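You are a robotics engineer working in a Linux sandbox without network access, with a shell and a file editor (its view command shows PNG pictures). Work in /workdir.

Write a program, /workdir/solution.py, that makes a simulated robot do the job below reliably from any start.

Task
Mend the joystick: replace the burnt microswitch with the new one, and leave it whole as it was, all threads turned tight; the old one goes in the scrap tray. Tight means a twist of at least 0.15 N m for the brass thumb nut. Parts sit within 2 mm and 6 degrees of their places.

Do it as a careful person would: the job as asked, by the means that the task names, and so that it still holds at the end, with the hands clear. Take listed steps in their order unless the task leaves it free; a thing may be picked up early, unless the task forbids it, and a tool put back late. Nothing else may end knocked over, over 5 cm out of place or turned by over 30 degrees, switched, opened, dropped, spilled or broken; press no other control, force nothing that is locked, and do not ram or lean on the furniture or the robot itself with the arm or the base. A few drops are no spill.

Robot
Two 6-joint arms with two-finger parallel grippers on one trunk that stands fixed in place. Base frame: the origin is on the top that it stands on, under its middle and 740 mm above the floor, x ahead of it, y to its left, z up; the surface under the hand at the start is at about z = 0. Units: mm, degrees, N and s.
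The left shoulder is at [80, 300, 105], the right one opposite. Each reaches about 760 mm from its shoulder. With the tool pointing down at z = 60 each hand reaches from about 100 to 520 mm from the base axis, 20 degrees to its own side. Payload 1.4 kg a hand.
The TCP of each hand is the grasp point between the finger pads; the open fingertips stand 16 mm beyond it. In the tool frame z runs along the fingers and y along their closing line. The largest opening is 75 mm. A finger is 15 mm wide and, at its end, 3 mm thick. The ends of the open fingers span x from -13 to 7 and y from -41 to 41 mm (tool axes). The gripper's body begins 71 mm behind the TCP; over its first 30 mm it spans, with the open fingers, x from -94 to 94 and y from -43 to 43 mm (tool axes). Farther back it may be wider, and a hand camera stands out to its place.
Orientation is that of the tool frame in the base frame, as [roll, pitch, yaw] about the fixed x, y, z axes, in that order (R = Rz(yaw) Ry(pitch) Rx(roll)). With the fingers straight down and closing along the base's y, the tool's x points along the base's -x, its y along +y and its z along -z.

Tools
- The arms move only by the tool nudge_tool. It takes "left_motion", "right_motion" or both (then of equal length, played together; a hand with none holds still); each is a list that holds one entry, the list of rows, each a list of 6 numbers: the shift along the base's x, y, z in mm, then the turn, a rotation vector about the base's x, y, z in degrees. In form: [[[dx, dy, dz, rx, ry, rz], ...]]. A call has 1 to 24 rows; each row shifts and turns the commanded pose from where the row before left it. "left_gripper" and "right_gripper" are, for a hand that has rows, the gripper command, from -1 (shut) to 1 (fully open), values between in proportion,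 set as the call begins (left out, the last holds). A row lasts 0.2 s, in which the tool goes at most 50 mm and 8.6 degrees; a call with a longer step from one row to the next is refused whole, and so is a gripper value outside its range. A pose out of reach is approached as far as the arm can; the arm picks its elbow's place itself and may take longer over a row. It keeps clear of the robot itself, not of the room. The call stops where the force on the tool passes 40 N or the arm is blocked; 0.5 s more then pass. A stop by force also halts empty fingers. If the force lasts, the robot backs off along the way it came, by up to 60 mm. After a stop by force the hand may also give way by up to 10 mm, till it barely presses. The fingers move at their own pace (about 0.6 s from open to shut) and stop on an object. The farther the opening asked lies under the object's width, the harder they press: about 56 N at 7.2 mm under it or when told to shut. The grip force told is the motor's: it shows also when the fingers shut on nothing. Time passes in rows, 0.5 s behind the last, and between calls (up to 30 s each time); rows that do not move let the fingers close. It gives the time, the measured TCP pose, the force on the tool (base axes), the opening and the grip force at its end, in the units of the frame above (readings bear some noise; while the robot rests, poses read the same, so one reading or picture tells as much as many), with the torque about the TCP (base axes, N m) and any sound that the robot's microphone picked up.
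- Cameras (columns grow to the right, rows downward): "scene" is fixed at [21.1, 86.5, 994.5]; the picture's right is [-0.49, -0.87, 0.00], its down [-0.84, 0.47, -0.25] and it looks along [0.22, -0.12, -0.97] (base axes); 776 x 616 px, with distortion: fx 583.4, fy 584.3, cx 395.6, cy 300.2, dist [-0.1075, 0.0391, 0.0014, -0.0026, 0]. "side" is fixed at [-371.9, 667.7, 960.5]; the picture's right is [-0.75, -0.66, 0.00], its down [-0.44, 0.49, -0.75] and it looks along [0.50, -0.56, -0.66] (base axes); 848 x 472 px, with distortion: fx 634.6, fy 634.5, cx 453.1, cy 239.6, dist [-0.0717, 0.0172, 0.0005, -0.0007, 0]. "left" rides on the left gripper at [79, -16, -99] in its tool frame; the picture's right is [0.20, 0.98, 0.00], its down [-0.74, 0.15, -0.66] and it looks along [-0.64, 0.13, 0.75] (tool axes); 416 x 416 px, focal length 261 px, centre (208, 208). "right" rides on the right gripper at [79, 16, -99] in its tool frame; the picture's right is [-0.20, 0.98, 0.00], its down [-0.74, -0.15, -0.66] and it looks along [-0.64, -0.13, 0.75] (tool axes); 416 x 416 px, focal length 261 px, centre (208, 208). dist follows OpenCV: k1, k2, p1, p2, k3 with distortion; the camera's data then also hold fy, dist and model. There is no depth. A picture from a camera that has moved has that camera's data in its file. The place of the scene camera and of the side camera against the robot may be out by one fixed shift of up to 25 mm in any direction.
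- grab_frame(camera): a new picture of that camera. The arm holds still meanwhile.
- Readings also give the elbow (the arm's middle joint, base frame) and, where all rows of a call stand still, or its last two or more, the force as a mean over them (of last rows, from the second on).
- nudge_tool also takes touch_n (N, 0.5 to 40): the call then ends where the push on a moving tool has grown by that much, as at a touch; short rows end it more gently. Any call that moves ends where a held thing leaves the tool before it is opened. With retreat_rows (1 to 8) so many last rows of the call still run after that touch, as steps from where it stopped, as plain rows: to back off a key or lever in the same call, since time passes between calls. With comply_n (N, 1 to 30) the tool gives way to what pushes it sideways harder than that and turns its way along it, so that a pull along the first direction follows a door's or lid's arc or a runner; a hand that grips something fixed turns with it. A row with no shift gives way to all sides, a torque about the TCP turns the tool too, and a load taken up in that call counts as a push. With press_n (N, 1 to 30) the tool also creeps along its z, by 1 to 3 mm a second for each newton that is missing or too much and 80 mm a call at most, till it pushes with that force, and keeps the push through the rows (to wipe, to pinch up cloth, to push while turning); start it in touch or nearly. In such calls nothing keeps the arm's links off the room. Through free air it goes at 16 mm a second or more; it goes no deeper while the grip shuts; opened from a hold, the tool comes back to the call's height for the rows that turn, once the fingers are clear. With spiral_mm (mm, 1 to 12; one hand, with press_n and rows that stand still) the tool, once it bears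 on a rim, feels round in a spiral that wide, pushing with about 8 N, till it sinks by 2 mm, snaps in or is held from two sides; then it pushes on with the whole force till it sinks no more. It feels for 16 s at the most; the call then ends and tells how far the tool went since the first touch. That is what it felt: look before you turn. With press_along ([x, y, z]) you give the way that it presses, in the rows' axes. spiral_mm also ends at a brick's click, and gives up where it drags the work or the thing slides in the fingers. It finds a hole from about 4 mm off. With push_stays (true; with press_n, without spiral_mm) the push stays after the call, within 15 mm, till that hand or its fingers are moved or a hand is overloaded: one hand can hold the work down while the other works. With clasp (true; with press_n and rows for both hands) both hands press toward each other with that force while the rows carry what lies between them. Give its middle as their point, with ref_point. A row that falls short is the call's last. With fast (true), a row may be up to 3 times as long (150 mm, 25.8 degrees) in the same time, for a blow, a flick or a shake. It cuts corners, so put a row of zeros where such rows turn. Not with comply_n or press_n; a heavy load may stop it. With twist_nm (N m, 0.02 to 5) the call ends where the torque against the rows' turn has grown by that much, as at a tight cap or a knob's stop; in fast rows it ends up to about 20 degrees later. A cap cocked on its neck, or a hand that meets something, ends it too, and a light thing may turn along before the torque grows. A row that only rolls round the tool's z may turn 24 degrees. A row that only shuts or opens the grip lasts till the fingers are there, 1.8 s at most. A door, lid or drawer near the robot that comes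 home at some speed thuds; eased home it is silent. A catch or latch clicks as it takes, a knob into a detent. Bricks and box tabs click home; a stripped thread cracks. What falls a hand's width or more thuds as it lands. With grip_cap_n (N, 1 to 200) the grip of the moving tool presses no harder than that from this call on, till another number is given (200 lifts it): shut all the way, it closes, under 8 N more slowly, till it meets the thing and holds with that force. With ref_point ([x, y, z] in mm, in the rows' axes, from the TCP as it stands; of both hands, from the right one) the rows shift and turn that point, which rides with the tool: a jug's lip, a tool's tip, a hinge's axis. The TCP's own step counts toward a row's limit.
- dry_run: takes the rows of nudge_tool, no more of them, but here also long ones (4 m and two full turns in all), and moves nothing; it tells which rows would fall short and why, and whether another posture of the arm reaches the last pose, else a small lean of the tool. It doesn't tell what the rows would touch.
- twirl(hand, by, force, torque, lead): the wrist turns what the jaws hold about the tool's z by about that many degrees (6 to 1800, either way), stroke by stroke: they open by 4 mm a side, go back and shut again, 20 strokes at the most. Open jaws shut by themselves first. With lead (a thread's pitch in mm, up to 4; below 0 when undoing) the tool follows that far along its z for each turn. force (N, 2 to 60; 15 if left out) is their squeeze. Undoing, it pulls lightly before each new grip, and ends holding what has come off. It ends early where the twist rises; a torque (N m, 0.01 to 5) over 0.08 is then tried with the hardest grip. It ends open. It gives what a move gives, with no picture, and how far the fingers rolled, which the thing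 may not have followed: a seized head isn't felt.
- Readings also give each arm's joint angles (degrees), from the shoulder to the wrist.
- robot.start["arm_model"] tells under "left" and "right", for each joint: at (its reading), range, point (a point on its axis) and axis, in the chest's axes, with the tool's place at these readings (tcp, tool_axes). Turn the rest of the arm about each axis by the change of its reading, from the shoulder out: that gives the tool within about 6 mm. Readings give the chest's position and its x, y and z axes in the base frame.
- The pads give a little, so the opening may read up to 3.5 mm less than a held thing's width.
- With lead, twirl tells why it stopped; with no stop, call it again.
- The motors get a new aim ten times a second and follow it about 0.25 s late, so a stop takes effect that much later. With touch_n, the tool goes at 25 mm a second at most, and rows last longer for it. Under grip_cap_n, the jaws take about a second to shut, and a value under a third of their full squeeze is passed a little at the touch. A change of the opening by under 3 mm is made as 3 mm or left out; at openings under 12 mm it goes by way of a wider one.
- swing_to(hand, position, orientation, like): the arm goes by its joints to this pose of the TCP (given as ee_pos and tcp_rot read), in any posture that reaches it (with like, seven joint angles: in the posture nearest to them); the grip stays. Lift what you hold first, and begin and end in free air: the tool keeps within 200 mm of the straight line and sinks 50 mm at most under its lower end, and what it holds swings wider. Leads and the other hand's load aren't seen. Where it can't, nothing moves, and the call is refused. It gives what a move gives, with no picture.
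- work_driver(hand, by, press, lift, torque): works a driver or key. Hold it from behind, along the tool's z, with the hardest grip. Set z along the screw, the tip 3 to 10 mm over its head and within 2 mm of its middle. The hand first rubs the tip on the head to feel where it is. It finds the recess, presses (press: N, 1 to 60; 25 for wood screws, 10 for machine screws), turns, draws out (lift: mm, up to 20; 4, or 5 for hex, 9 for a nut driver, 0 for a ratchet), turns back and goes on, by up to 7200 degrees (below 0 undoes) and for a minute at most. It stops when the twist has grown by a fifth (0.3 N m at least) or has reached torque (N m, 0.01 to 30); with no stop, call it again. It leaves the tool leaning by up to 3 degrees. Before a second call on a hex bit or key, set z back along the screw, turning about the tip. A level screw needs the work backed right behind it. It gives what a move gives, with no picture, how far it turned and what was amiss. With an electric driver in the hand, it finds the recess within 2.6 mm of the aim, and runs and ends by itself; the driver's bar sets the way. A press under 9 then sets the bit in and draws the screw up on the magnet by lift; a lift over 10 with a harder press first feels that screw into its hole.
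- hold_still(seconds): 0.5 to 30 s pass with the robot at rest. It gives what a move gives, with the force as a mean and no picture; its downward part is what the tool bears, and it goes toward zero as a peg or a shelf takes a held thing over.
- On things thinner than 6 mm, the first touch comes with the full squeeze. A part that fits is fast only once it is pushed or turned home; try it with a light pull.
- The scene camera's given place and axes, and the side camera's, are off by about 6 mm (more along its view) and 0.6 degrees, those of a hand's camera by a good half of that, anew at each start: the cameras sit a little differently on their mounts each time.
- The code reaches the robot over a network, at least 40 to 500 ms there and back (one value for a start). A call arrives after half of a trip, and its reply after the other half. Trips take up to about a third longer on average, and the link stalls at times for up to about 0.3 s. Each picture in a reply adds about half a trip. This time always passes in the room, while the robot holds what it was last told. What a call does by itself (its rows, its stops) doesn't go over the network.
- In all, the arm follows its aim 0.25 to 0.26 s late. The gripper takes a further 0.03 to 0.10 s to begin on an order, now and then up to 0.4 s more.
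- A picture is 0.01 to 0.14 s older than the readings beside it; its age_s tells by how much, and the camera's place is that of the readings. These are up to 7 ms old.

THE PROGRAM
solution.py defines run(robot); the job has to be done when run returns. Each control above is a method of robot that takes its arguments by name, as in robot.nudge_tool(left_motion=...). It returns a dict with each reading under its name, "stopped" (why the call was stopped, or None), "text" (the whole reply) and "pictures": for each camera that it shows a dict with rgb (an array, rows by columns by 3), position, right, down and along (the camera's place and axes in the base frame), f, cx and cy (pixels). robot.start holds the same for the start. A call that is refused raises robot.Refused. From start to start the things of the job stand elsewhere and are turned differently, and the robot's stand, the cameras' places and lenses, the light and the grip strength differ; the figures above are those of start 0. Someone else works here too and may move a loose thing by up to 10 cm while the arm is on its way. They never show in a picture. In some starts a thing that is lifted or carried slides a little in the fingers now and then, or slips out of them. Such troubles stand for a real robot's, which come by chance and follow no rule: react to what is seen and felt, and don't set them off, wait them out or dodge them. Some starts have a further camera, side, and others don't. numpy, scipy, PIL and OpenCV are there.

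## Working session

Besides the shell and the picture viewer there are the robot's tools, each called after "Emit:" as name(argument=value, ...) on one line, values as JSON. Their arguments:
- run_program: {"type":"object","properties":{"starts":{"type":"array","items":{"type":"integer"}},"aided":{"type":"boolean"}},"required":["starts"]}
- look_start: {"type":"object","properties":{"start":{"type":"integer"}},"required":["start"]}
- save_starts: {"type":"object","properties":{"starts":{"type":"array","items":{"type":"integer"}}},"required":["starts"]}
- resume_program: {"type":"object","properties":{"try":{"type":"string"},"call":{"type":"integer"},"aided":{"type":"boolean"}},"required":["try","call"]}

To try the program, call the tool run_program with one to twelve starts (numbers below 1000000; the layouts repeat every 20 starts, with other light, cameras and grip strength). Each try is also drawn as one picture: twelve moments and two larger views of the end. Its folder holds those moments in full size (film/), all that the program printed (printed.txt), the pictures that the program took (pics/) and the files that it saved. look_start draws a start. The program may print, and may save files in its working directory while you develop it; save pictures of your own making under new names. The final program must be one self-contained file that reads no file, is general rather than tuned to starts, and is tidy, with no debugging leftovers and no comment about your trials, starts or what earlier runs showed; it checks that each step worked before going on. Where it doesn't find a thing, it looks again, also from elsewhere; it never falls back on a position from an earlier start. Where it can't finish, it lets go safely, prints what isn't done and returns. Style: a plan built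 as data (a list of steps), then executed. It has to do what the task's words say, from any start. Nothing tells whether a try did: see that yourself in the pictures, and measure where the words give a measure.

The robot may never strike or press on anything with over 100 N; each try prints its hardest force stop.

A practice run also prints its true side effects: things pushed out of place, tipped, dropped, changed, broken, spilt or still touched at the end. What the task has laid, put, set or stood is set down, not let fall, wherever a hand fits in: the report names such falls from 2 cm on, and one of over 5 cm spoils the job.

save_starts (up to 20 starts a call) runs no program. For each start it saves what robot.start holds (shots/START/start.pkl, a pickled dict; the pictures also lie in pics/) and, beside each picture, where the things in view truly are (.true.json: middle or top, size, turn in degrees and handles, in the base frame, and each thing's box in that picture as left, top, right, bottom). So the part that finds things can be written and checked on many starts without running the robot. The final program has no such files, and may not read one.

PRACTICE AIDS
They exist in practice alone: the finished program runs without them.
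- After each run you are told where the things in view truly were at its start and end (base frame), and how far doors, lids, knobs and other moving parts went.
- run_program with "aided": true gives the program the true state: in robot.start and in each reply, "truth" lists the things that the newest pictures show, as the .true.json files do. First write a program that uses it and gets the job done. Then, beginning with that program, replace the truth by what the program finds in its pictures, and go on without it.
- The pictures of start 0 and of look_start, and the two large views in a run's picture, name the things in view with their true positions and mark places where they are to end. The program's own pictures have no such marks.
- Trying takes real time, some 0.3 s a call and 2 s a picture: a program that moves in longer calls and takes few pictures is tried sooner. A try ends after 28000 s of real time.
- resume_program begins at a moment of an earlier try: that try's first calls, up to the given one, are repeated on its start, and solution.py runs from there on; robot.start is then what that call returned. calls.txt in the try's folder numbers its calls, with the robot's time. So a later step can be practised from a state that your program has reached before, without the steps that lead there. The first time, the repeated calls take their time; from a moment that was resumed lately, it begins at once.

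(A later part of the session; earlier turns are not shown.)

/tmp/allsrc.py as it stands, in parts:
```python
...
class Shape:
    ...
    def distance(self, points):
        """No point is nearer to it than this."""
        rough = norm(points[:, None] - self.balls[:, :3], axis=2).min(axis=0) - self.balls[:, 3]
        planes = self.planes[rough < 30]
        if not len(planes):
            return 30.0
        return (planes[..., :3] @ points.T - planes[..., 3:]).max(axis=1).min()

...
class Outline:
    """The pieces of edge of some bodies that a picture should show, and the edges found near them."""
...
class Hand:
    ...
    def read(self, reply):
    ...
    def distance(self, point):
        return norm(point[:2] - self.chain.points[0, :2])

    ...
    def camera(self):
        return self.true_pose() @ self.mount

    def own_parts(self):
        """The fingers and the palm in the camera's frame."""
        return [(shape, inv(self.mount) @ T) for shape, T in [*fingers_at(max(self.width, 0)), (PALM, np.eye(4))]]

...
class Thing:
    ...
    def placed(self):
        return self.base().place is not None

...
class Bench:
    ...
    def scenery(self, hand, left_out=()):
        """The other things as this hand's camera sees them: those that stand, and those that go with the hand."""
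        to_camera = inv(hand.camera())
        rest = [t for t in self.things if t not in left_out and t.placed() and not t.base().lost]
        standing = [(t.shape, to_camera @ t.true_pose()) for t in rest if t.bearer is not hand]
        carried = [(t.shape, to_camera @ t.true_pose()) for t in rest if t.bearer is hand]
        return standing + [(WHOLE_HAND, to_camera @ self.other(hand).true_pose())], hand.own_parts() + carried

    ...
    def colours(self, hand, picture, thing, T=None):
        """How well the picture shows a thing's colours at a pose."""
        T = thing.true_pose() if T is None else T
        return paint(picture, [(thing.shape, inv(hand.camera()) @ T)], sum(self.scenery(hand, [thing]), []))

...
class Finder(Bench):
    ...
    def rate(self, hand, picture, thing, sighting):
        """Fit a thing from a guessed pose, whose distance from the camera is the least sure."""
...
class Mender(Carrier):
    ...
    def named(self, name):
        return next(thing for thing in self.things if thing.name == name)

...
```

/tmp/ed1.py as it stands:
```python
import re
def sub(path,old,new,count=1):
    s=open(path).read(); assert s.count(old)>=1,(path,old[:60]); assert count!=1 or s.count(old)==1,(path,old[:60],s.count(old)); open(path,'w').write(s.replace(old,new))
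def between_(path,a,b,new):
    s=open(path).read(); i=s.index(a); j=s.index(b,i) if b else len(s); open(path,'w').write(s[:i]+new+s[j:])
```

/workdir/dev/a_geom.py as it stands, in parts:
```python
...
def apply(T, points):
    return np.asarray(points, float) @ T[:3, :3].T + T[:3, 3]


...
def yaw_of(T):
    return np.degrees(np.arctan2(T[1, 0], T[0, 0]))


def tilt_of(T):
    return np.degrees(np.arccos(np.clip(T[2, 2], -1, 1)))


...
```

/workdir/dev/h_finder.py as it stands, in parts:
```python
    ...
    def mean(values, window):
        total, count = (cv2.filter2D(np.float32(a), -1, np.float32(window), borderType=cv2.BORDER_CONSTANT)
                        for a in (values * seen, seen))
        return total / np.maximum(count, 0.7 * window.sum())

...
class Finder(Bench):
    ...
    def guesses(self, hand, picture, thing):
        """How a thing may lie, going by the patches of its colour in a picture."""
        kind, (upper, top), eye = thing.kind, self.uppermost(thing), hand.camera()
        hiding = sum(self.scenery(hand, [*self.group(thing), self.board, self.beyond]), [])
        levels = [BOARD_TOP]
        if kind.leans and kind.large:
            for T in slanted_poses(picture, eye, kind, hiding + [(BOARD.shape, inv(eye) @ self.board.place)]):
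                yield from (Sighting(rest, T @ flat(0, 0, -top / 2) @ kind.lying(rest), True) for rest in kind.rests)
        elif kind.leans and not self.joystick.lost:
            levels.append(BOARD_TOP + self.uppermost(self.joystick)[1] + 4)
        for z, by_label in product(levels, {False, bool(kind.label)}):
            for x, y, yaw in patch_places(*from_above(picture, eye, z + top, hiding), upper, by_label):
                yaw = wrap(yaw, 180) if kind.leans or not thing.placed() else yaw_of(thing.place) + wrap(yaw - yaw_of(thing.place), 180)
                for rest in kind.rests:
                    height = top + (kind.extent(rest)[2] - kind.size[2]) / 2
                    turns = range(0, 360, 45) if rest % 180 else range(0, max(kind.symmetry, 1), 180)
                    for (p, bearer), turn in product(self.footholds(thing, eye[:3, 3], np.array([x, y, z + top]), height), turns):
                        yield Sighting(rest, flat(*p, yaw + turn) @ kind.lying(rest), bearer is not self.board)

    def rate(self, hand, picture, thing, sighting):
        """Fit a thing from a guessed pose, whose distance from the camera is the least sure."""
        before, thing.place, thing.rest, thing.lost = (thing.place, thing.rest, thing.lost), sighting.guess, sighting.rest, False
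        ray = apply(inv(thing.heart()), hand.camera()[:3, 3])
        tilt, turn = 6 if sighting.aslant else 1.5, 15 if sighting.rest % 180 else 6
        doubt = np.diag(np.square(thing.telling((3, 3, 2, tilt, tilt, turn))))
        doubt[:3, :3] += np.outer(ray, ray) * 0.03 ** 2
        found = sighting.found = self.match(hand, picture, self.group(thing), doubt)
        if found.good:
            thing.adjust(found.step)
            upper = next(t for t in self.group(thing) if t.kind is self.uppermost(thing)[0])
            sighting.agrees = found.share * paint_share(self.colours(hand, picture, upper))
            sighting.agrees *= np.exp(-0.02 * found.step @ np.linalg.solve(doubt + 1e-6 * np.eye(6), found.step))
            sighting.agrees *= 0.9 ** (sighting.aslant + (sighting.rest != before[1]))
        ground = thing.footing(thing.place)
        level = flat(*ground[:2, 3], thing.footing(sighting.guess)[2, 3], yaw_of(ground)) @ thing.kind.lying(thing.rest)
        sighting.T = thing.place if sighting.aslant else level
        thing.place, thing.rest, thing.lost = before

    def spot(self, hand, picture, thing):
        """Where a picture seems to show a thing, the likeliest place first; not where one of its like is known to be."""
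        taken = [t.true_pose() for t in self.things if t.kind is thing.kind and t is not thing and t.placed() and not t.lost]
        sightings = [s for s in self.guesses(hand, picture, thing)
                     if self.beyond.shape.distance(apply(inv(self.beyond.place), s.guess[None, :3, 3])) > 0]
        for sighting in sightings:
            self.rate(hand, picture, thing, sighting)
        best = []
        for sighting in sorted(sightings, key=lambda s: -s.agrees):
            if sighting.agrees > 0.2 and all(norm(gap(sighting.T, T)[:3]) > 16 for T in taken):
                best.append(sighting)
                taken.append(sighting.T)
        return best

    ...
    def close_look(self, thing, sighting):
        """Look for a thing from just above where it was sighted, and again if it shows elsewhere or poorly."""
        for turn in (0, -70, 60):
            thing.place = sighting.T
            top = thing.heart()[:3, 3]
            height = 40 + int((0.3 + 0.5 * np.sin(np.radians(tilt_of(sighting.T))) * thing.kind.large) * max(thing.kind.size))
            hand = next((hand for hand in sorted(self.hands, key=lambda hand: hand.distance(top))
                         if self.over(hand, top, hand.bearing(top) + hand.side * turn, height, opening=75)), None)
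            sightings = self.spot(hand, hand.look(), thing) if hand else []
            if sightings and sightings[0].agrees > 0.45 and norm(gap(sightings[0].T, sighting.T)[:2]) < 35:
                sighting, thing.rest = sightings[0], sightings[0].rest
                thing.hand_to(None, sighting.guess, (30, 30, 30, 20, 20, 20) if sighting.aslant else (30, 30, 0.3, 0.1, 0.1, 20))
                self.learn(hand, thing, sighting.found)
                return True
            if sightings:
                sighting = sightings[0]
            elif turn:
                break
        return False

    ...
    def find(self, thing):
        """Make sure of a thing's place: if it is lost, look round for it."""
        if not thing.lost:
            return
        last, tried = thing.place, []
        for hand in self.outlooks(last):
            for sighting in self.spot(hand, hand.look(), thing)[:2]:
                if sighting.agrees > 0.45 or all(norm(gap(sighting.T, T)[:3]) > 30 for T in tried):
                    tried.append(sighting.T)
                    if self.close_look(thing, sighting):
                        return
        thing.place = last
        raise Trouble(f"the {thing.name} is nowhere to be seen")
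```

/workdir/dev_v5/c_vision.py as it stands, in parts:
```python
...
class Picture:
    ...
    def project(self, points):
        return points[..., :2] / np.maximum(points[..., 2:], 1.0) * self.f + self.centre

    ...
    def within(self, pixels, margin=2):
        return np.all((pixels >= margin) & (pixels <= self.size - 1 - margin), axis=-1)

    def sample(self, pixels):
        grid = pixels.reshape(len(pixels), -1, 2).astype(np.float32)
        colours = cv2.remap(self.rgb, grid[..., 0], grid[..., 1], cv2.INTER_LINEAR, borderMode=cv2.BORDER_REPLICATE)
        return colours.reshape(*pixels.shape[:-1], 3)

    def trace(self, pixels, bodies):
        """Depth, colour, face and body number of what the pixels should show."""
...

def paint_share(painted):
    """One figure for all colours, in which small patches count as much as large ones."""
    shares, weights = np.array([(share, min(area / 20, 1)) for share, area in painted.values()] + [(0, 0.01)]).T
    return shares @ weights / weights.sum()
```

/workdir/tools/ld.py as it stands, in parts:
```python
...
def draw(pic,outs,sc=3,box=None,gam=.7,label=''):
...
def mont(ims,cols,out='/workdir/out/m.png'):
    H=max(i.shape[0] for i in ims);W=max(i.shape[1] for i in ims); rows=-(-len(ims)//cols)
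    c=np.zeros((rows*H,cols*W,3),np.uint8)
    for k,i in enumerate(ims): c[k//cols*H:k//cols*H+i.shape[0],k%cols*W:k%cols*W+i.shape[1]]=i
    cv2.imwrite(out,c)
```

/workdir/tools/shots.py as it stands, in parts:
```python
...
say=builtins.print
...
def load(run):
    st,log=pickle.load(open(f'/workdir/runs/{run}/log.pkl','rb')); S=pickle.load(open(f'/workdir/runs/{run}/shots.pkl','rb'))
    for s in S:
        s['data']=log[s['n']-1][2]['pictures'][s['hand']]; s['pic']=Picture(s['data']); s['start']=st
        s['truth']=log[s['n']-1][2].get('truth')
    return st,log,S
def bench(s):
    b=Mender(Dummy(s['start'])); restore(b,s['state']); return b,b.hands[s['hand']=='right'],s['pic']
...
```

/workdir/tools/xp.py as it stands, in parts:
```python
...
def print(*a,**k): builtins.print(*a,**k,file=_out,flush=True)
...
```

```bash
cd /workdir; cat > /tmp/e2.py <<'EOF'
exec(open('/tmp/ed1.py').read())
p='dev/h_finder.py'
sub(p,"                for rest in kind.rests:\n                    height","                for rest in kind.rests if thing.placed() else (0,):\n                    height")
sub(p,'''        sightings = [s for s in self.guesses(hand, picture, thing)
                     if self.beyond.shape.distance(apply(inv(self.beyond.place), s.guess[None, :3, 3])) > 0]
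''','''        sightings = [s for s in self.guesses(hand, picture, thing) if STAND.shape.distance(s.guess[None, :3, 3]) > 25
                     and self.beyond.shape.distance(apply(inv(self.beyond.place), s.guess[None, :3, 3])) > 0]
''')
EOF
python3 /tmp/e2.py
cat > tools/fnd.py <<'EOF'
# offline: spot() on recorded search pictures against the truth. usage: fnd.py RUN_startS [name-part] [call numbers]
import sys; _a=sys.argv[:]; __name__='x'
exec(open('/workdir/tools/shots.py').read())
KEY={'new switch':'microswitch','burnt switch':'burnt','left nut':'brass','right nut':'brass','dust guard':'dust','gate plate':'gate','link board':'link','scrap tray':'scrap','joystick':'joystick'}
st,log,S=load(_a[1]); nums=[int(a) for a in _a[3:]]
for s in S:
    if not any(k in s['tag'] for k in('find','close_look','survey')) or (nums and s['n'] not in nums): continue
    b,h,pic=bench(s)
    if b.board.place is None or b.beyond.place is None: continue
    for t in b.things:
        if not t.lost or t.name not in KEY or (len(_a)>2 and _a[2] not in t.name): continue
        t0=time.time(); r=b.spot(h,pic,t)
        tr=[(np.round(x['centre']).astype(int).tolist(),round(x.get('yaw',0)),x.get('tilt')) for x in s['truth'] or [] if KEY[t.name] in x['name'] and 'centre' in x and (t.name!='new switch' or (x['centre'][2]<80 and 'burnt' not in x['name']))]
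        say(s['n'],s['tag'][-10:],t.name,'%.1fs'%(time.time()-t0),tr,'|',*['%.2f%s r%d%s y%d n%d'%(x.agrees,x.T[:3,3].round().astype(int).tolist(),x.rest,'A%d'%tilt_of(x.T) if x.aslant else '',yaw_of(x.T),x.found.amount) for x in r[:3]])
EOF
OMP_NUM_THREADS=1 timeout 550 python3 tools/fnd.py 020_start60 switch & OMP_NUM_THREADS=1 timeout 550 python3 tools/fnd.py 020_start50 switch > /tmp/o50; wait; cat /tmp/o50
```

```text
9 urvey/find new switch 2.6s [([195, 153, 15], 58, 0)] | 0.38[233, -66, 10] r0 y-97 n8 0.35[299, -42, 24] r90 y137 n10 0.34[300, -59, 10] r0 y96 n7
12 urvey/find new switch 1.7s [([195, 153, 15], 58, 0)] | 0.49[234, 76, 24] r90 y-171 n7 0.34[227, 91, 24] r-90 y166 n5 0.33[236, 104, 20] r180 y105 n5
15 urvey/find new switch 2.8s [([195, 153, 15], 58, 0)] | 0.35[236, 0, 10] r0 y179 n15 0.31[211, 11, 14] r90 y-137 n8 0.28[250, -1, 20] r180 y0 n10
18 close_look new switch 4.6s [([195, 153, 15], 58, 0)] | 0.76[201, 161, 0] r0 y58 n29 0.45[200, 157, 20] r180 y-122 n22 0.39[231, 313, 0] r0 y0 n13
20 close_look new switch 4.4s [([195, 153, 15], 58, 0)] |
23 close_look new switch 8.3s [([195, 153, 15], 58, 0)] | 0.73[195, 151, 10] r0 y58 n65 0.50[201, 135, 10] r180 y0 n11 0.31[188, -82, 0] r0 y0 n10
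49 find new switch 5.4s [([257, 110, 24], -166, 90)] | 0.58[265, 108, 24] r90 y-177 n22 0.34[185, 115, 14] r90 y-178 n14 0.32[174, 239, 24] r90 y-138 n15
51 close_look new switch 6.2s [([257, 110, 24], -166, 90)] | 0.47[263, 109, 24] r90 y-177 n29 0.46[220, -21, 100] r90A94 y0 n26 0.24[185, 57, 24] r90 y179 n21
86 find new switch 5.5s [([264, 96, 15], -43, 180)] | 0.52[269, 93, 20] r180 y-40 n17 0.35[262, 108, 24] r90 y-127 n10 0.30[186, 112, 0] r0 y-88 n21
88 close_look new switch 2.5s [([264, 96, 15], -43, 180)] |
90 close_look new switch 6.1s [([264, 96, 15], -43, 180)] | 0.60[267, 94, 20] r180 y-43 n31 0.40[221, -29, 100] r-90A93 y-131 n25 0.27[168, 11, 14] r-90 y-172 n18
105 ocate/find new switch 5.6s [([264, 96, 15], -43, 180)] | 0.51[268, 93, 20] r180 y-41 n18 0.49[175, 245, 14] r90 y-87 n7 0.40[203, -229, 0] r0 y-94 n5
107 close_look new switch 2.6s [([264, 96, 15], -43, 180)] |
109 close_look new switch 5.5s [([264, 96, 15], -43, 180)] | 0.58[266, 93, 20] r180 y-42 n40
143 find new switch 5.2s [([265, 96, 24], -149, 90)] | 0.67[273, 96, 24] r-90 y47 n18 0.28[186, 240, 0] r0 y-90 n30 0.26[175, 238, 24] r90 y-130 n15
145 close_look new switch 6.4s [([265, 96, 24], -149, 90)] | 0.73[271, 97, 24] r-90 y46 n31 0.48[216, -40, 98] r-90A87 y161 n14 0.22[168, 12, 14] r-90 y175 n11
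186 find new switch 7.2s [([263, 92, 15], 90, 0)] | 0.65[267, 88, 10] r0 y92 n25 0.36[172, 178, 24] r90 y-102 n17 0.36[197, -217, 10] r0 y85 n9
188 close_look new switch 6.5s [([263, 92, 15], 90, 0)] | 0.68[266, 90, 10] r0 y91 n40 0.44[224, -37, 99] r90A90 y70 n20 0.24[258, 90, 24] r90 y2 n16
206 find new switch 5.8s [([265, 93, 24], 94, 90)] | 0.43[269, 82, 24] r-90 y-134 n14 0.39[204, -250, 0] r0 y-93 n5 0.35[193, -234, 14] r-90 y-137 n11
208 close_look new switch 2.8s [([265, 93, 24], 94, 90)] |
210 close_look new switch 5.0s [([265, 93, 24], 94, 90)] | 0.63[263, 86, 24] r-90 y-134 n38
213 find new switch 5.7s [([265, 93, 24], 94, 90)] | 0.61[185, 223, 14] r-90 y33 n18 0.54[173, 204, 24] r90 y-18 n17 0.52[181, 99, 24] r-90 y-3 n17
263 find new switch 5.3s [([256, 109, 15], -180, 180)] | 0.54[259, 105, 20] r180 y-179 n22 0.35[250, 119, 24] r90 y-105 n11 0.31[183, 160, 14] r90 y-150 n14
265 close_look new switch 4.4s [([256, 109, 15], -180, 180)] | 0.62[258, 105, 20] r180 y179 n38 0.32[210, 24, 95] r180A173 y-176 n23
301 find new switch 5.9s [([266, 93, 24], -88, 90)] | 0.47[279, 88, 24] r90 y-134 n18 0.29[179, 229, 24] r90 y-135 n16 0.26[187, 228, 0] r0 y-91 n33
303 close_look new switch 2.6s [([266, 93, 24], -88, 90)] |
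305 close_look new switch 5.2s [([266, 93, 24], -88, 90)] | 0.58[271, 94, 24] r90 y-134 n27
346 find new switch 5.8s [([256, 110, 15], 0, 0)] | 0.64[260, 105, 10] r0 y0 n26 0.29[177, 211, 24] r90 y-148 n16 0.29[186, 68, 0] r0 y-97 n17
348 close_look new switch 5.0s [([256, 110, 15], 0, 0)] | 0.60[259, 106, 10] r0 y0 n39 0.22[186, 53, 14] r90 y179 n24 0.21[247, 106, 24] r90 y7 n17
9 urvey/find new switch 4.1s [([279, 128, 15], 99, 0)] | 0.50[286, 128, 10] r0 y98 n22 0.42[245, 55, 10] r0 y0 n8 0.37[269, -38, 10] r0 y-179 n10
12 urvey/find new switch 2.9s [([279, 128, 15], 99, 0)] | 0.42[543, -255, 0] r0 y178 n7 0.40[529, -253, 14] r90 y-91 n11 0.39[298, 71, 20] r180 y179 n7
15 urvey/find new switch 3.9s [([279, 128, 15], 99, 0)] | 0.60[282, 128, 10] r0 y100 n43 0.40[202, 12, 24] r-90 y178 n11 0.40[209, -77, 14] r-90 y134 n8
18 close_look new switch 4.3s [([279, 128, 15], 99, 0)] | 0.24[247, 310, 0] r0 y-179 n7 0.24[202, 9, 24] r90 y0 n15
20 close_look new switch 5.0s [([279, 128, 15], 99, 0)] | 0.31[491, -230, 0] r0 y-103 n14 0.28[472, -231, 10] r0 y-103 n14
22 close_look new switch 4.4s [([279, 128, 15], 99, 0)] | 0.39[178, 109, 0] r0 y-92 n12 0.37[172, 96, 10] r0 y-91 n12 0.34[23, -78, 0] r0 y179 n15
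```

```bash
cd /workdir; cat > /tmp/v1.py <<'EOF'
__name__='x'
exec(open('/workdir/tools/shots.py').read())
st,log,S=load('020_start60'); ims=[]
for s in S:
    if s['n'] in (213,105,206):
        b,h,pic=bench(s); t=b.named('new switch'); r=b.spot(h,pic,t)
        o=Outline(pic,h.own_parts()[:2],[],3); say(h.width)
        ims.append(draw(pic,[o]+[x.found.outline for x in r[:3]],2,(0,80,416,260),label=str(s['n'])))
        say([(x.T[:3,3].round(),x.found.share,b.colours(h,pic,t,x.T)) for x in r[:2]])
mont(ims,2)
EOF
OMP_NUM_THREADS=1 python3 /tmp/v1.py
```

```text
74.6
[(array([268.,  93.,  20.]), np.float64(0.7779803485795347), {'black': (np.float64(0.8763536362285461), np.float64(289.59)), 'red': (np.float64(0.7109374523071545), np.float64(4.8999999999999995)), 'brass': (np.float64(0.4699591681478606), np.float64(21.069999999999997))}), (array([175., 245.,  14.]), np.float64(0.6261776892944995), {'black': (np.float64(0.8046217662907459), np.float64(415.03)), 'brass': (np.float64(0.996347379428281), np.float64(22.539999999999996))})]
74.6
[(array([269.,  82.,  24.]), np.float64(0.6897548483216388), {'black': (np.float64(0.6417794101573652), np.float64(164.64))}), (array([ 204., -250.,    0.]), np.float64(0.8259844412977001), {'white': (np.float64(0.7686696051143398), np.float64(20.58)), 'black': (np.float64(0.5842409495452916), np.float64(42.13999999999999)), 'red': (np.float64(0.21899682362979694), np.float64(2.4499999999999997))})]
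74.9
[(array([185., 223.,  14.]), np.float64(0.7049046424552351), {'white': (np.float64(1.0), np.float64(33.31999999999999)), 'black': (np.float64(0.9144131645793728), np.float64(193.54999999999998)), 'red': (np.float64(6.648262956076466e-18), np.float64(2.9399999999999995)), 'brass': (np.float64(7.693852159750806e-19), np.float64(0.9799999999999999))}), (array([173., 204.,  24.]), np.float64(0.6601991514548144), {'white': (np.float64(0.9902025552019914), np.float64(9.799999999999999)), 'black': (np.float64(0.9389840839154769), np.float64(168.06999999999996))})]
```

View /workdir/out/m.png

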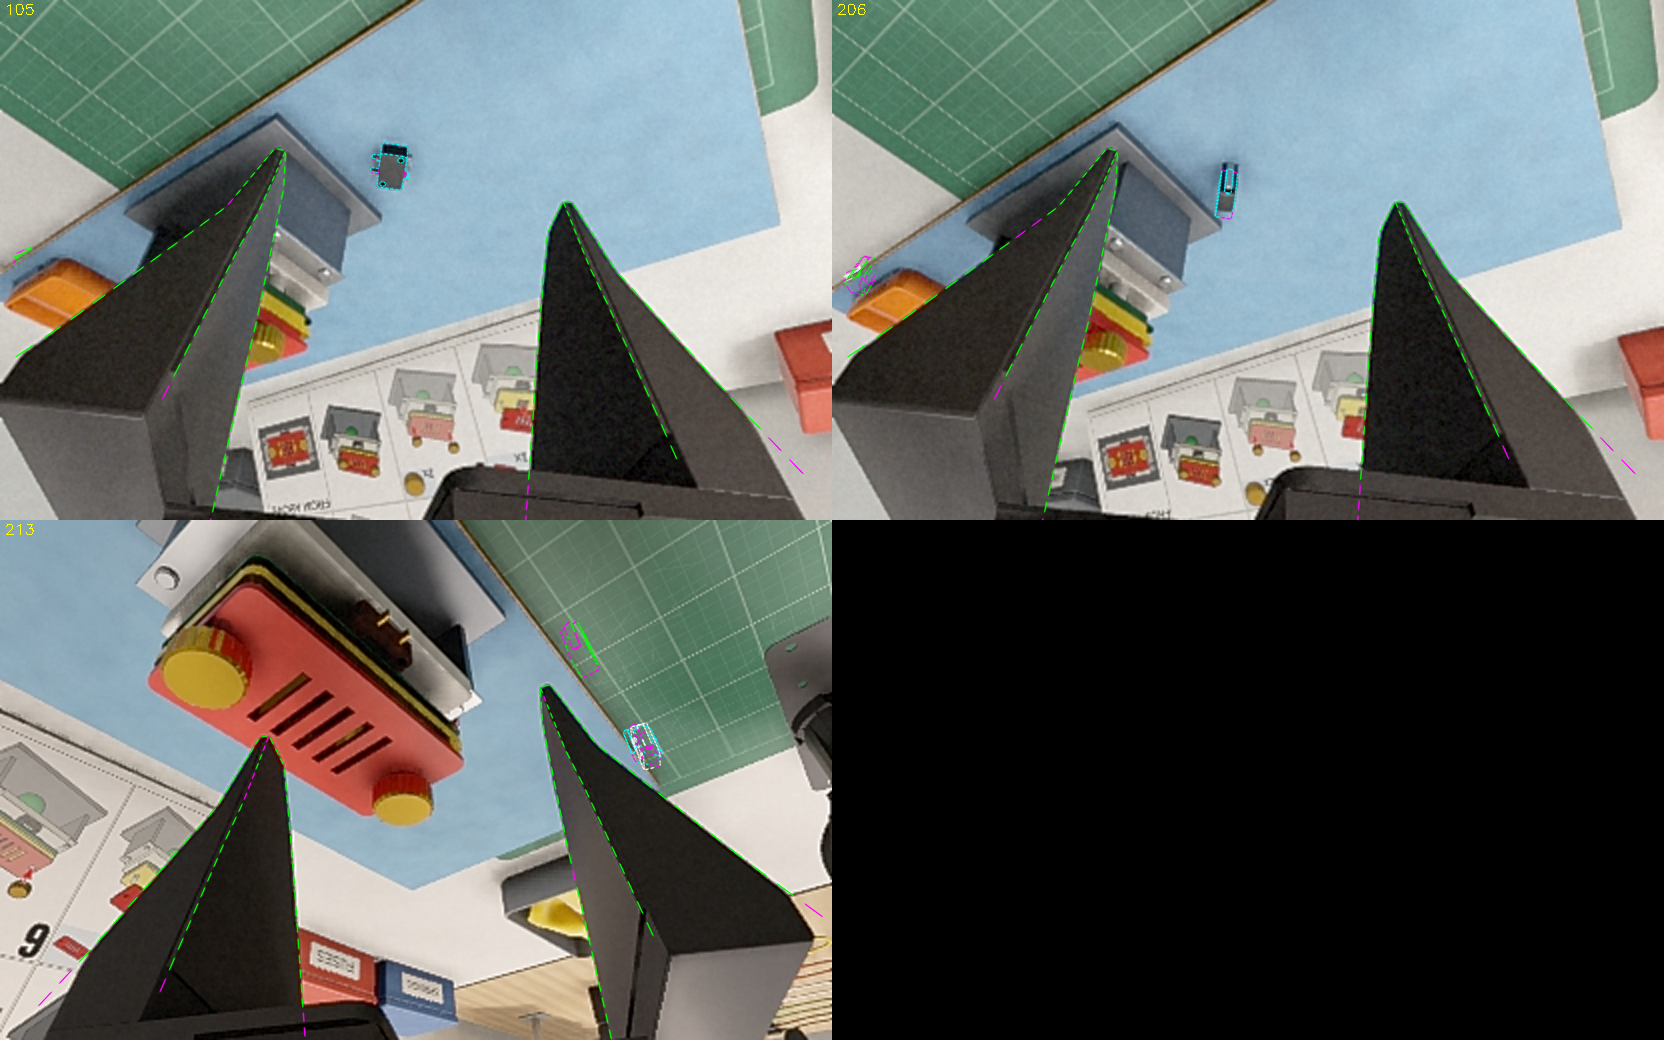

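```bash
cd /workdir; cat > /tmp/e3.py <<'EOF'
exec(open('/tmp/ed1.py').read())
p='dev/c_vision.py'
sub(p,'''def paint_share(painted):''','''def stands_out(picture, body, others):
    """The share of a body's pixels whose colours hardly occur on the open ground round it."""
    corners = picture.project(apply(body[1], np.vstack(body[0].corners)))
    middle = corners.mean(axis=0)
    offsets = np.random.default_rng(0).uniform(-1, 1, (1500, 2)) * norm(corners - middle, axis=1).max() * 1.8
    offsets = offsets[picture.within(middle + offsets)]
    hit, near = picture.trace(middle + offsets, [body, *others])[3], picture.trace(middle + 0.75 * offsets, [body])[3]
    own, ground = offsets[hit == 0], offsets[(hit < 0) & (near < 0)]
    if min(len(own), len(ground)) < 10:
        return 0.5
    own, ground = (np.sqrt(picture.sample(middle + pixels)) for pixels in (own, ground))
    return np.mean(np.mean(norm(own[:, None] - ground, axis=2) < 0.07, axis=1) < 0.02)


def paint_share(painted):''')
p='dev/h_finder.py'
sub(p,'''            sighting.agrees *= 0.9 **''','''            if thing.kind.leans:
                others = sum(self.scenery(hand, [thing, self.board, self.beyond]), [])
                sighting.out = stands_out(picture, (thing.shape, inv(hand.camera()) @ thing.place), others)
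                sighting.agrees *= min(1.0, 0.2 + 1.1 * sighting.out)
            sighting.agrees *= 0.9 **''')
sub('tools/fnd.py',"y%d n%d'%","y%d n%d o%.2f'%")
sub('tools/fnd.py',"x.found.amount)","x.found.amount,getattr(x,'out',0))")
EOF
python3 /tmp/e3.py
OMP_NUM_THREADS=1 timeout 550 python3 tools/fnd.py 020_start60 switch 12 18 23 51 86 105 143 145 206 210 213 301 & (OMP_NUM_THREADS=1 timeout 550 python3 tools/fnd.py 020_start50 switch;  OMP_NUM_THREADS=1 timeout 350 python3 tools/fnd.py 017_start22 switch 199 201 215 217 230 232) > /tmp/o50; wait; cat /tmp/o50; for r in 016_start22 016_start32 017_start22 017_start23 017_start28 016_start39; do echo $r $(python3 -c "
import pickle
S=pickle.load(open('runs/$r/shots.pkl','rb')); print([s['n'] for s in S if 'find' in s['tag'] and s['n']>30])"); done
```

```text
12 urvey/find new switch 2.1s [([195, 153, 15], 58, 0)] | 0.22[231, 87, 24] r-90 y-125 n6 o0.41
18 close_look new switch 6.1s [([195, 153, 15], 58, 0)] | 0.76[201, 161, 0] r0 y58 n29 o0.95 0.45[200, 157, 20] r180 y-122 n22 o0.96
23 close_look new switch 9.1s [([195, 153, 15], 58, 0)] | 0.73[195, 151, 10] r0 y58 n65 o1.00 0.45[201, 135, 10] r180 y0 n11 o0.63
51 close_look new switch 7.3s [([257, 110, 24], -166, 90)] | 0.47[263, 109, 24] r90 y-177 n29 o0.92 0.46[220, -21, 100] r90A94 y0 n26 o0.77 0.21[204, 13, 100] r180A176 y177 n18 o0.86
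86 find new switch 6.4s [([264, 96, 15], -43, 180)] | 0.52[269, 93, 20] r180 y-40 n17 o0.95 0.26[262, 108, 24] r90 y-127 n10 o0.50
105 ocate/find new switch 6.2s [([264, 96, 15], -43, 180)] | 0.51[268, 93, 20] r180 y-41 n18 o0.95 0.34[261, 109, 24] r90 y-126 n11 o0.66
143 find new switch 5.7s [([265, 96, 24], -149, 90)] | 0.67[273, 96, 24] r-90 y47 n18 o0.98
145 close_look new switch 6.4s [([265, 96, 24], -149, 90)] | 0.73[271, 97, 24] r-90 y46 n31 o0.94 0.48[216, -40, 98] r-90A87 y161 n14 o0.82 0.21[207, 6, 105] r180A176 y176 n16 o0.97
206 find new switch 5.9s [([265, 93, 24], 94, 90)] | 0.43[269, 82, 24] r-90 y-134 n14 o0.78
210 close_look new switch 4.9s [([265, 93, 24], 94, 90)] | 0.63[263, 86, 24] r-90 y-134 n38 o0.92
213 find new switch 6.5s [([265, 93, 24], 94, 90)] |
301 find new switch 6.0s [([266, 93, 24], -88, 90)] | 0.47[279, 88, 24] r90 y-134 n18 o0.75
9 urvey/find new switch 5.1s [([279, 128, 15], 99, 0)] | 0.50[286, 128, 10] r0 y98 n22 o0.98 0.28[277, 141, 24] r-90 y167 n10 o0.96
12 urvey/find new switch 3.3s [([279, 128, 15], 99, 0)] | 0.21[298, 71, 20] r180 y179 n7 o0.31 0.21[543, -255, 0] r0 y178 n7 o0.27
15 urvey/find new switch 4.8s [([279, 128, 15], 99, 0)] | 0.60[282, 128, 10] r0 y100 n43 o0.97
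18 close_look new switch 5.2s [([279, 128, 15], 99, 0)] |
20 close_look new switch 5.5s [([279, 128, 15], 99, 0)] |
22 close_look new switch 4.9s [([279, 128, 15], 99, 0)] |
016_start22 [98, 101, 104, 106, 108, 110, 112, 115, 117, 119, 121, 123, 125, 128, 130, 133, 136, 138, 141, 143, 145, 147, 149, 151, 154, 156, 158, 161, 163, 165, 167, 169, 171, 173, 175, 177, 179, 181, 183, 185, 320, 322, 327, 329, 430, 433, 440, 442, 449, 451, 453, 455, 457, 459, 461, 463, 465]
016_start32 [113, 245, 247, 249, 251]
017_start22 [200, 216, 231, 383, 385]
017_start23 [168]
017_start28 [58, 60, 62, 64, 67, 69, 72, 74, 77, 79, 82, 84, 86, 88, 90, 92, 94, 96, 98, 100, 102, 104, 106, 108, 110, 112, 114, 116, 118, 120, 122, 124, 128, 130, 132, 135, 137, 139, 141, 143, 147, 149, 151, 154, 156, 158, 160, 162, 164, 166, 168, 170, 172, 174, 177, 179, 181, 183, 185, 187]
016_start39 [182, 184, 187, 189, 191, 193, 195, 197, 200, 202, 204, 206, 208, 210, 212, 214, 216, 218, 220, 222, 224, 226, 228, 230, 232, 235, 237, 239, 241, 244, 246, 248, 250, 252, 254, 257, 259, 261, 263, 266, 268, 270, 272, 274, 276, 279, 281, 285, 287, 291, 293, 295, 297, 301, 303, 305, 307, 309, 311, 313, 315, 317, 319, 322, 325, 328, 330, 332, 335]
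```

```bash
cd /workdir; sed -i 's/sightings\[0\].agrees > 0.45/sightings[0].agrees > 0.4/; s/if sighting.agrees > 0.45 or/if sighting.agrees > 0.4 or/' dev/h_finder.py; F="timeout 250 python3 tools/fnd.py"; export OMP_NUM_THREADS=1
($F 016_start22 nut 98 101 104 106 108 430 433 440 442;  $F 016_start22 link 320 322 327 329; $F 016_start32 " " 113 245 247 249 251; $F 016_start39 burnt 182 184 187 189 ) > /tmp/oa 2>&1 &
($F 017_start22 " " 200 216 231 383 385; $F 017_start23 " " 168; $F 017_start28 nut 58 60 62 64 67 69 72 74 77) > /tmp/ob 2>&1; wait; cut -c1-260 /tmp/oa /tmp/ob
```

```text
98 close_look right nut 3.8s [([348, 89, 17], 14, 0), ([273, -67, 22], 120, 90)] | 0.58[268, -70, 22] r-90 y-68 n5 o0.98 0.57[223, 54, 126] r-90A92 y98 n9 o0.86 0.53[210, 49, 116] r90A84 y89 n6 o0.86
101 close_look right nut 0.8s [([348, 89, 17], 14, 0), ([273, -67, 22], 120, 90)] | 0.63[268, -69, 22] r-90 y-59 n12 o0.99
104 close_look right nut 0.2s [([348, 89, 17], 14, 0), ([273, -67, 22], 120, 90)] |
106 ocate/find right nut 1.4s [([348, 89, 17], 14, 0), ([273, -67, 22], 120, 90)] | 0.50[226, 134, 99] r90A96 y178 n8 o0.99 0.47[259, 134, 99] r90A96 y-177 n7 o1.00
108 ocate/find right nut 0.7s [([348, 89, 17], 14, 0), ([273, -67, 22], 120, 90)] | 0.29[283, -56, 22] r-90 y126 n6 o1.00
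430 close_look right nut 2.4s [([348, 89, 17], 14, 0), ([294, -54, 22], -142, 90)] | 0.63[303, -62, 22] r90 y-140 n7 o1.00
433 close_look right nut 0.8s [([348, 89, 17], 14, 0), ([294, -54, 22], -142, 90)] | 0.65[291, -54, 22] r90 y38 n11 o1.00
440 close_look right nut 0.7s [([348, 89, 17], 14, 0), ([294, -54, 22], -142, 90)] | 0.58[290, -55, 22] r90 y39 n7 o1.00
442 close_look right nut 0.8s [([348, 89, 17], 14, 0), ([294, -54, 22], -142, 90)] | 0.64[291, -52, 22] r-90 y-142 n11 o1.00
320 close_look link board 1.4s [([374, 195, 13], -91, 0)] | 0.77[375, 196, 10] r0 y0 n41 o0.99
322 close_look link board 1.4s [([375, 211, 13], -90, 0)] | 0.74[376, 208, 10] r0 y0 n53 o0.93
327 close_look link board 1.4s [([374, 259, 13], -89, 0)] | 0.80[375, 261, 10] r0 y0 n86 o0.99
329 close_look link board 1.4s [([374, 259, 13], -89, 0)] | 0.80[376, 260, 10] r0 y0 n81 o0.98 0.38[375, 301, 10] r0 y0 n25 o0.94
113 close_look dust guard 1.6s [([290, 175, 14], -60, 180), ([249, 535, 23], 0, None)] | 0.77[289, 174, 10] r0 y29 n74 o1.00 0.52[298, 172, -5] r0A40 y-143 n43 o0.99
245 close_look gate plate 0.4s [([196, 230, 15], -90, 0)] |
247 close_look gate plate 0.5s [([196, 230, 15], -90, 0)] |
249 ocate/find gate plate 1.5s [([196, 230, 15], -90, 0)] | 0.67[196, 228, 10] r0 y0 n62 o0.98 0.29[187, 226, 25] r180A141 y178 n48 o0.92
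251 close_look gate plate 1.5s [([196, 230, 15], -90, 0)] | 0.67[196, 228, 10] r0 y0 n66 o0.99 0.25[187, 230, 24] r180A140 y1 n45 o0.97
182 close_look burnt switch 1.1s [([243, -288, 28], 111, 90)] |
184 close_look burnt switch 1.0s [([243, -288, 28], 111, 90)] |
187 ocate/find burnt switch 1.0s [([243, -288, 28], 111, 90)] |
189 ocate/find burnt switch 1.1s [([243, -288, 28], 111, 90)] |
200 close_look new switch 4.9s [([95, 98, 5], -64, 0)] | 0.74[93, 97, 0] r0 y-65 n48 o0.96 0.39[98, 105, 14] r90 y-153 n19 o0.84
216 close_look new switch 6.4s [([95, 98, 5], -64, 0)] | 0.76[93, 96, 0] r0 y-63 n66 o0.99 0.31[85, 101, 14] r90 y-17 n24 o0.98
231 close_look new switch 6.0s [([103, 105, 5], -69, 0)] | 0.78[101, 104, 0] r0 y-67 n62 o1.00 0.37[92, 109, 14] r90 y-22 n27 o0.95
383 close_look left nut 1.0s [([326, 23, 17], 119, 0), ([247, 45, 128], 150, 0)] | 0.77[326, 25, 10] r0 y0 n13 o1.00
385 close_look left nut 1.3s [([326, 23, 17], 119, 0), ([247, 45, 128], 150, 0)] | 0.82[325, 23, 10] r0 y0 n13 o0.98 0.22[280, 63, 99] r90A88 y178 n4 o0.55
168 close_look link board 1.3s [([244, 137, 20], -15, 8)] | 0.67[245, 134, 17] r0A6 y74 n49 o1.00
58 close_look left nut 0.2s [([248, -15, 134], 148, 0), ([248, -105, 128], -90, 0)] |
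60 close_look left nut 3.2s [([248, -15, 134], 148, 0), ([248, -105, 128], -90, 0)] | 0.71[238, -5, 116] r0A2 y0 n12 o1.00 0.63[249, -17, 128] r0A4 y0 n12 o1.00 0.38[282, -31, 89] r0A2 y0 n4 o0.98
62 ocate/find left nut 2.0s [([248, -15, 134], 148, 0), ([248, -105, 128], -90, 0)] | 0.35[272, -68, 99] r-90A90 y-44 n5 o0.95 0.31[281, -78, 118] r180A177 y0 n9 o0.97
64 ocate/find left nut 2.3s [([248, -15, 134], 148, 0), ([248, -105, 128], -90, 0)] | 0.57[251, -11, 124] r0A0 y0 n9 o1.00 0.34[249, -19, 145] r180A176 y0 n12 o0.98
67 ocate/find left nut 0.5s [([248, -15, 134], 148, 0), ([248, -105, 128], -90, 0)] |
69 ocate/find left nut 3.9s [([248, -15, 134], 148, 0), ([248, -105, 128], -90, 0)] | 0.58[246, -30, 130] r90A87 y136 n6 o1.00 0.57[243, -15, 135] r90A89 y46 n15 o1.00 0.46[248, -43, 118] r-90A90 y-130 n4 o1.00
72 ocate/find left nut 1.3s [([248, -15, 134], 148, 0), ([248, -105, 128], -90, 0)] | 0.57[260, -9, 119] r0A1 y0 n7 o1.00 0.52[246, -22, 128] r0A1 y0 n8 o1.00 0.31[209, -39, 92] r0A2 y0 n5 o1.00
74 ocate/find left nut 0.2s [([248, -15, 134], 148, 0), ([248, -105, 128], -90, 0)] |
77 ocate/find left nut 2.6s [([248, -15, 134], 148, 0), ([248, -105, 128], -90, 0)] | 0.56[253, -10, 125] r0A0 y0 n9 o1.00 0.44[226, -41, 102] r90A93 y-83 n6 o1.00 0.32[249, -18, 145] r180A176 y0 n12 o0.99
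```

```bash
cd /workdir; export OMP_NUM_THREADS=1; cat > /tmp/v2.py <<'EOF'
__name__='x'
exec(open('/workdir/tools/shots.py').read())
ims=[]
for run,name,ns in (('016_start39','burnt switch',(180,182,184)),('016_start32','dust guard',(113,)),('016_start32','gate plate',(251,)),('016_start22','link board',(327,))):
  st,log,S=load(run)
  for s in S:
    if s['n'] in ns:
        b,h,pic=bench(s); t=b.named(name); t.lost=True
        G=list(b.guesses(h,pic,t))
        for g in G: b.rate(h,pic,t,g)
        G.sort(key=lambda g:-g.agrees)
        say(run,s['n'],*['%.2f%s r%d%s sh%.2f n%d'%(x.agrees,x.T[:3,3].round().astype(int).tolist(),x.rest,'A%d'%tilt_of(x.T) if x.aslant else '',x.found.share,x.found.amount) for x in G[:5]])
        o=[g for g in G if g.rest==180]
        ims.append(draw(pic,[o[0].found.outline] if o else [],1.6,(0,0,416,300),label=str(s['n'])))
mont(ims,3)
EOF
python3 /tmp/v2.py
```

```text
016_start39 180
016_start39 182
016_start39 184
016_start32 113 0.77[289, 174, 10] r0 sh0.89 n74 0.73[289, 174, 18] r180 sh0.91 n82 0.72[289, 174, 5] r0A1 sh0.89 n74 0.66[289, 174, 18] r180A179 sh0.91 n82 0.52[298, 172, -5] r0A40 sh0.70 n43
016_start32 251 0.67[196, 228, 10] r0 sh0.74 n66 0.58[196, 228, 11] r0A0 sh0.74 n66 0.46[197, 229, 19] r180 sh0.58 n65 0.42[196, 229, 24] r180A179 sh0.58 n65 0.35[199, 226, 14] r0A56 sh0.49 n29
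016_start22 327 0.80[375, 261, 10] r0 sh0.87 n86 0.71[375, 261, 10] r0A0 sh0.87 n86 0.57[375, 261, 17] r180 sh0.72 n86 0.53[375, 261, 21] r180A179 sh0.72 n86 0.43[377, 263, 9] r0A50 sh0.59 n37
```

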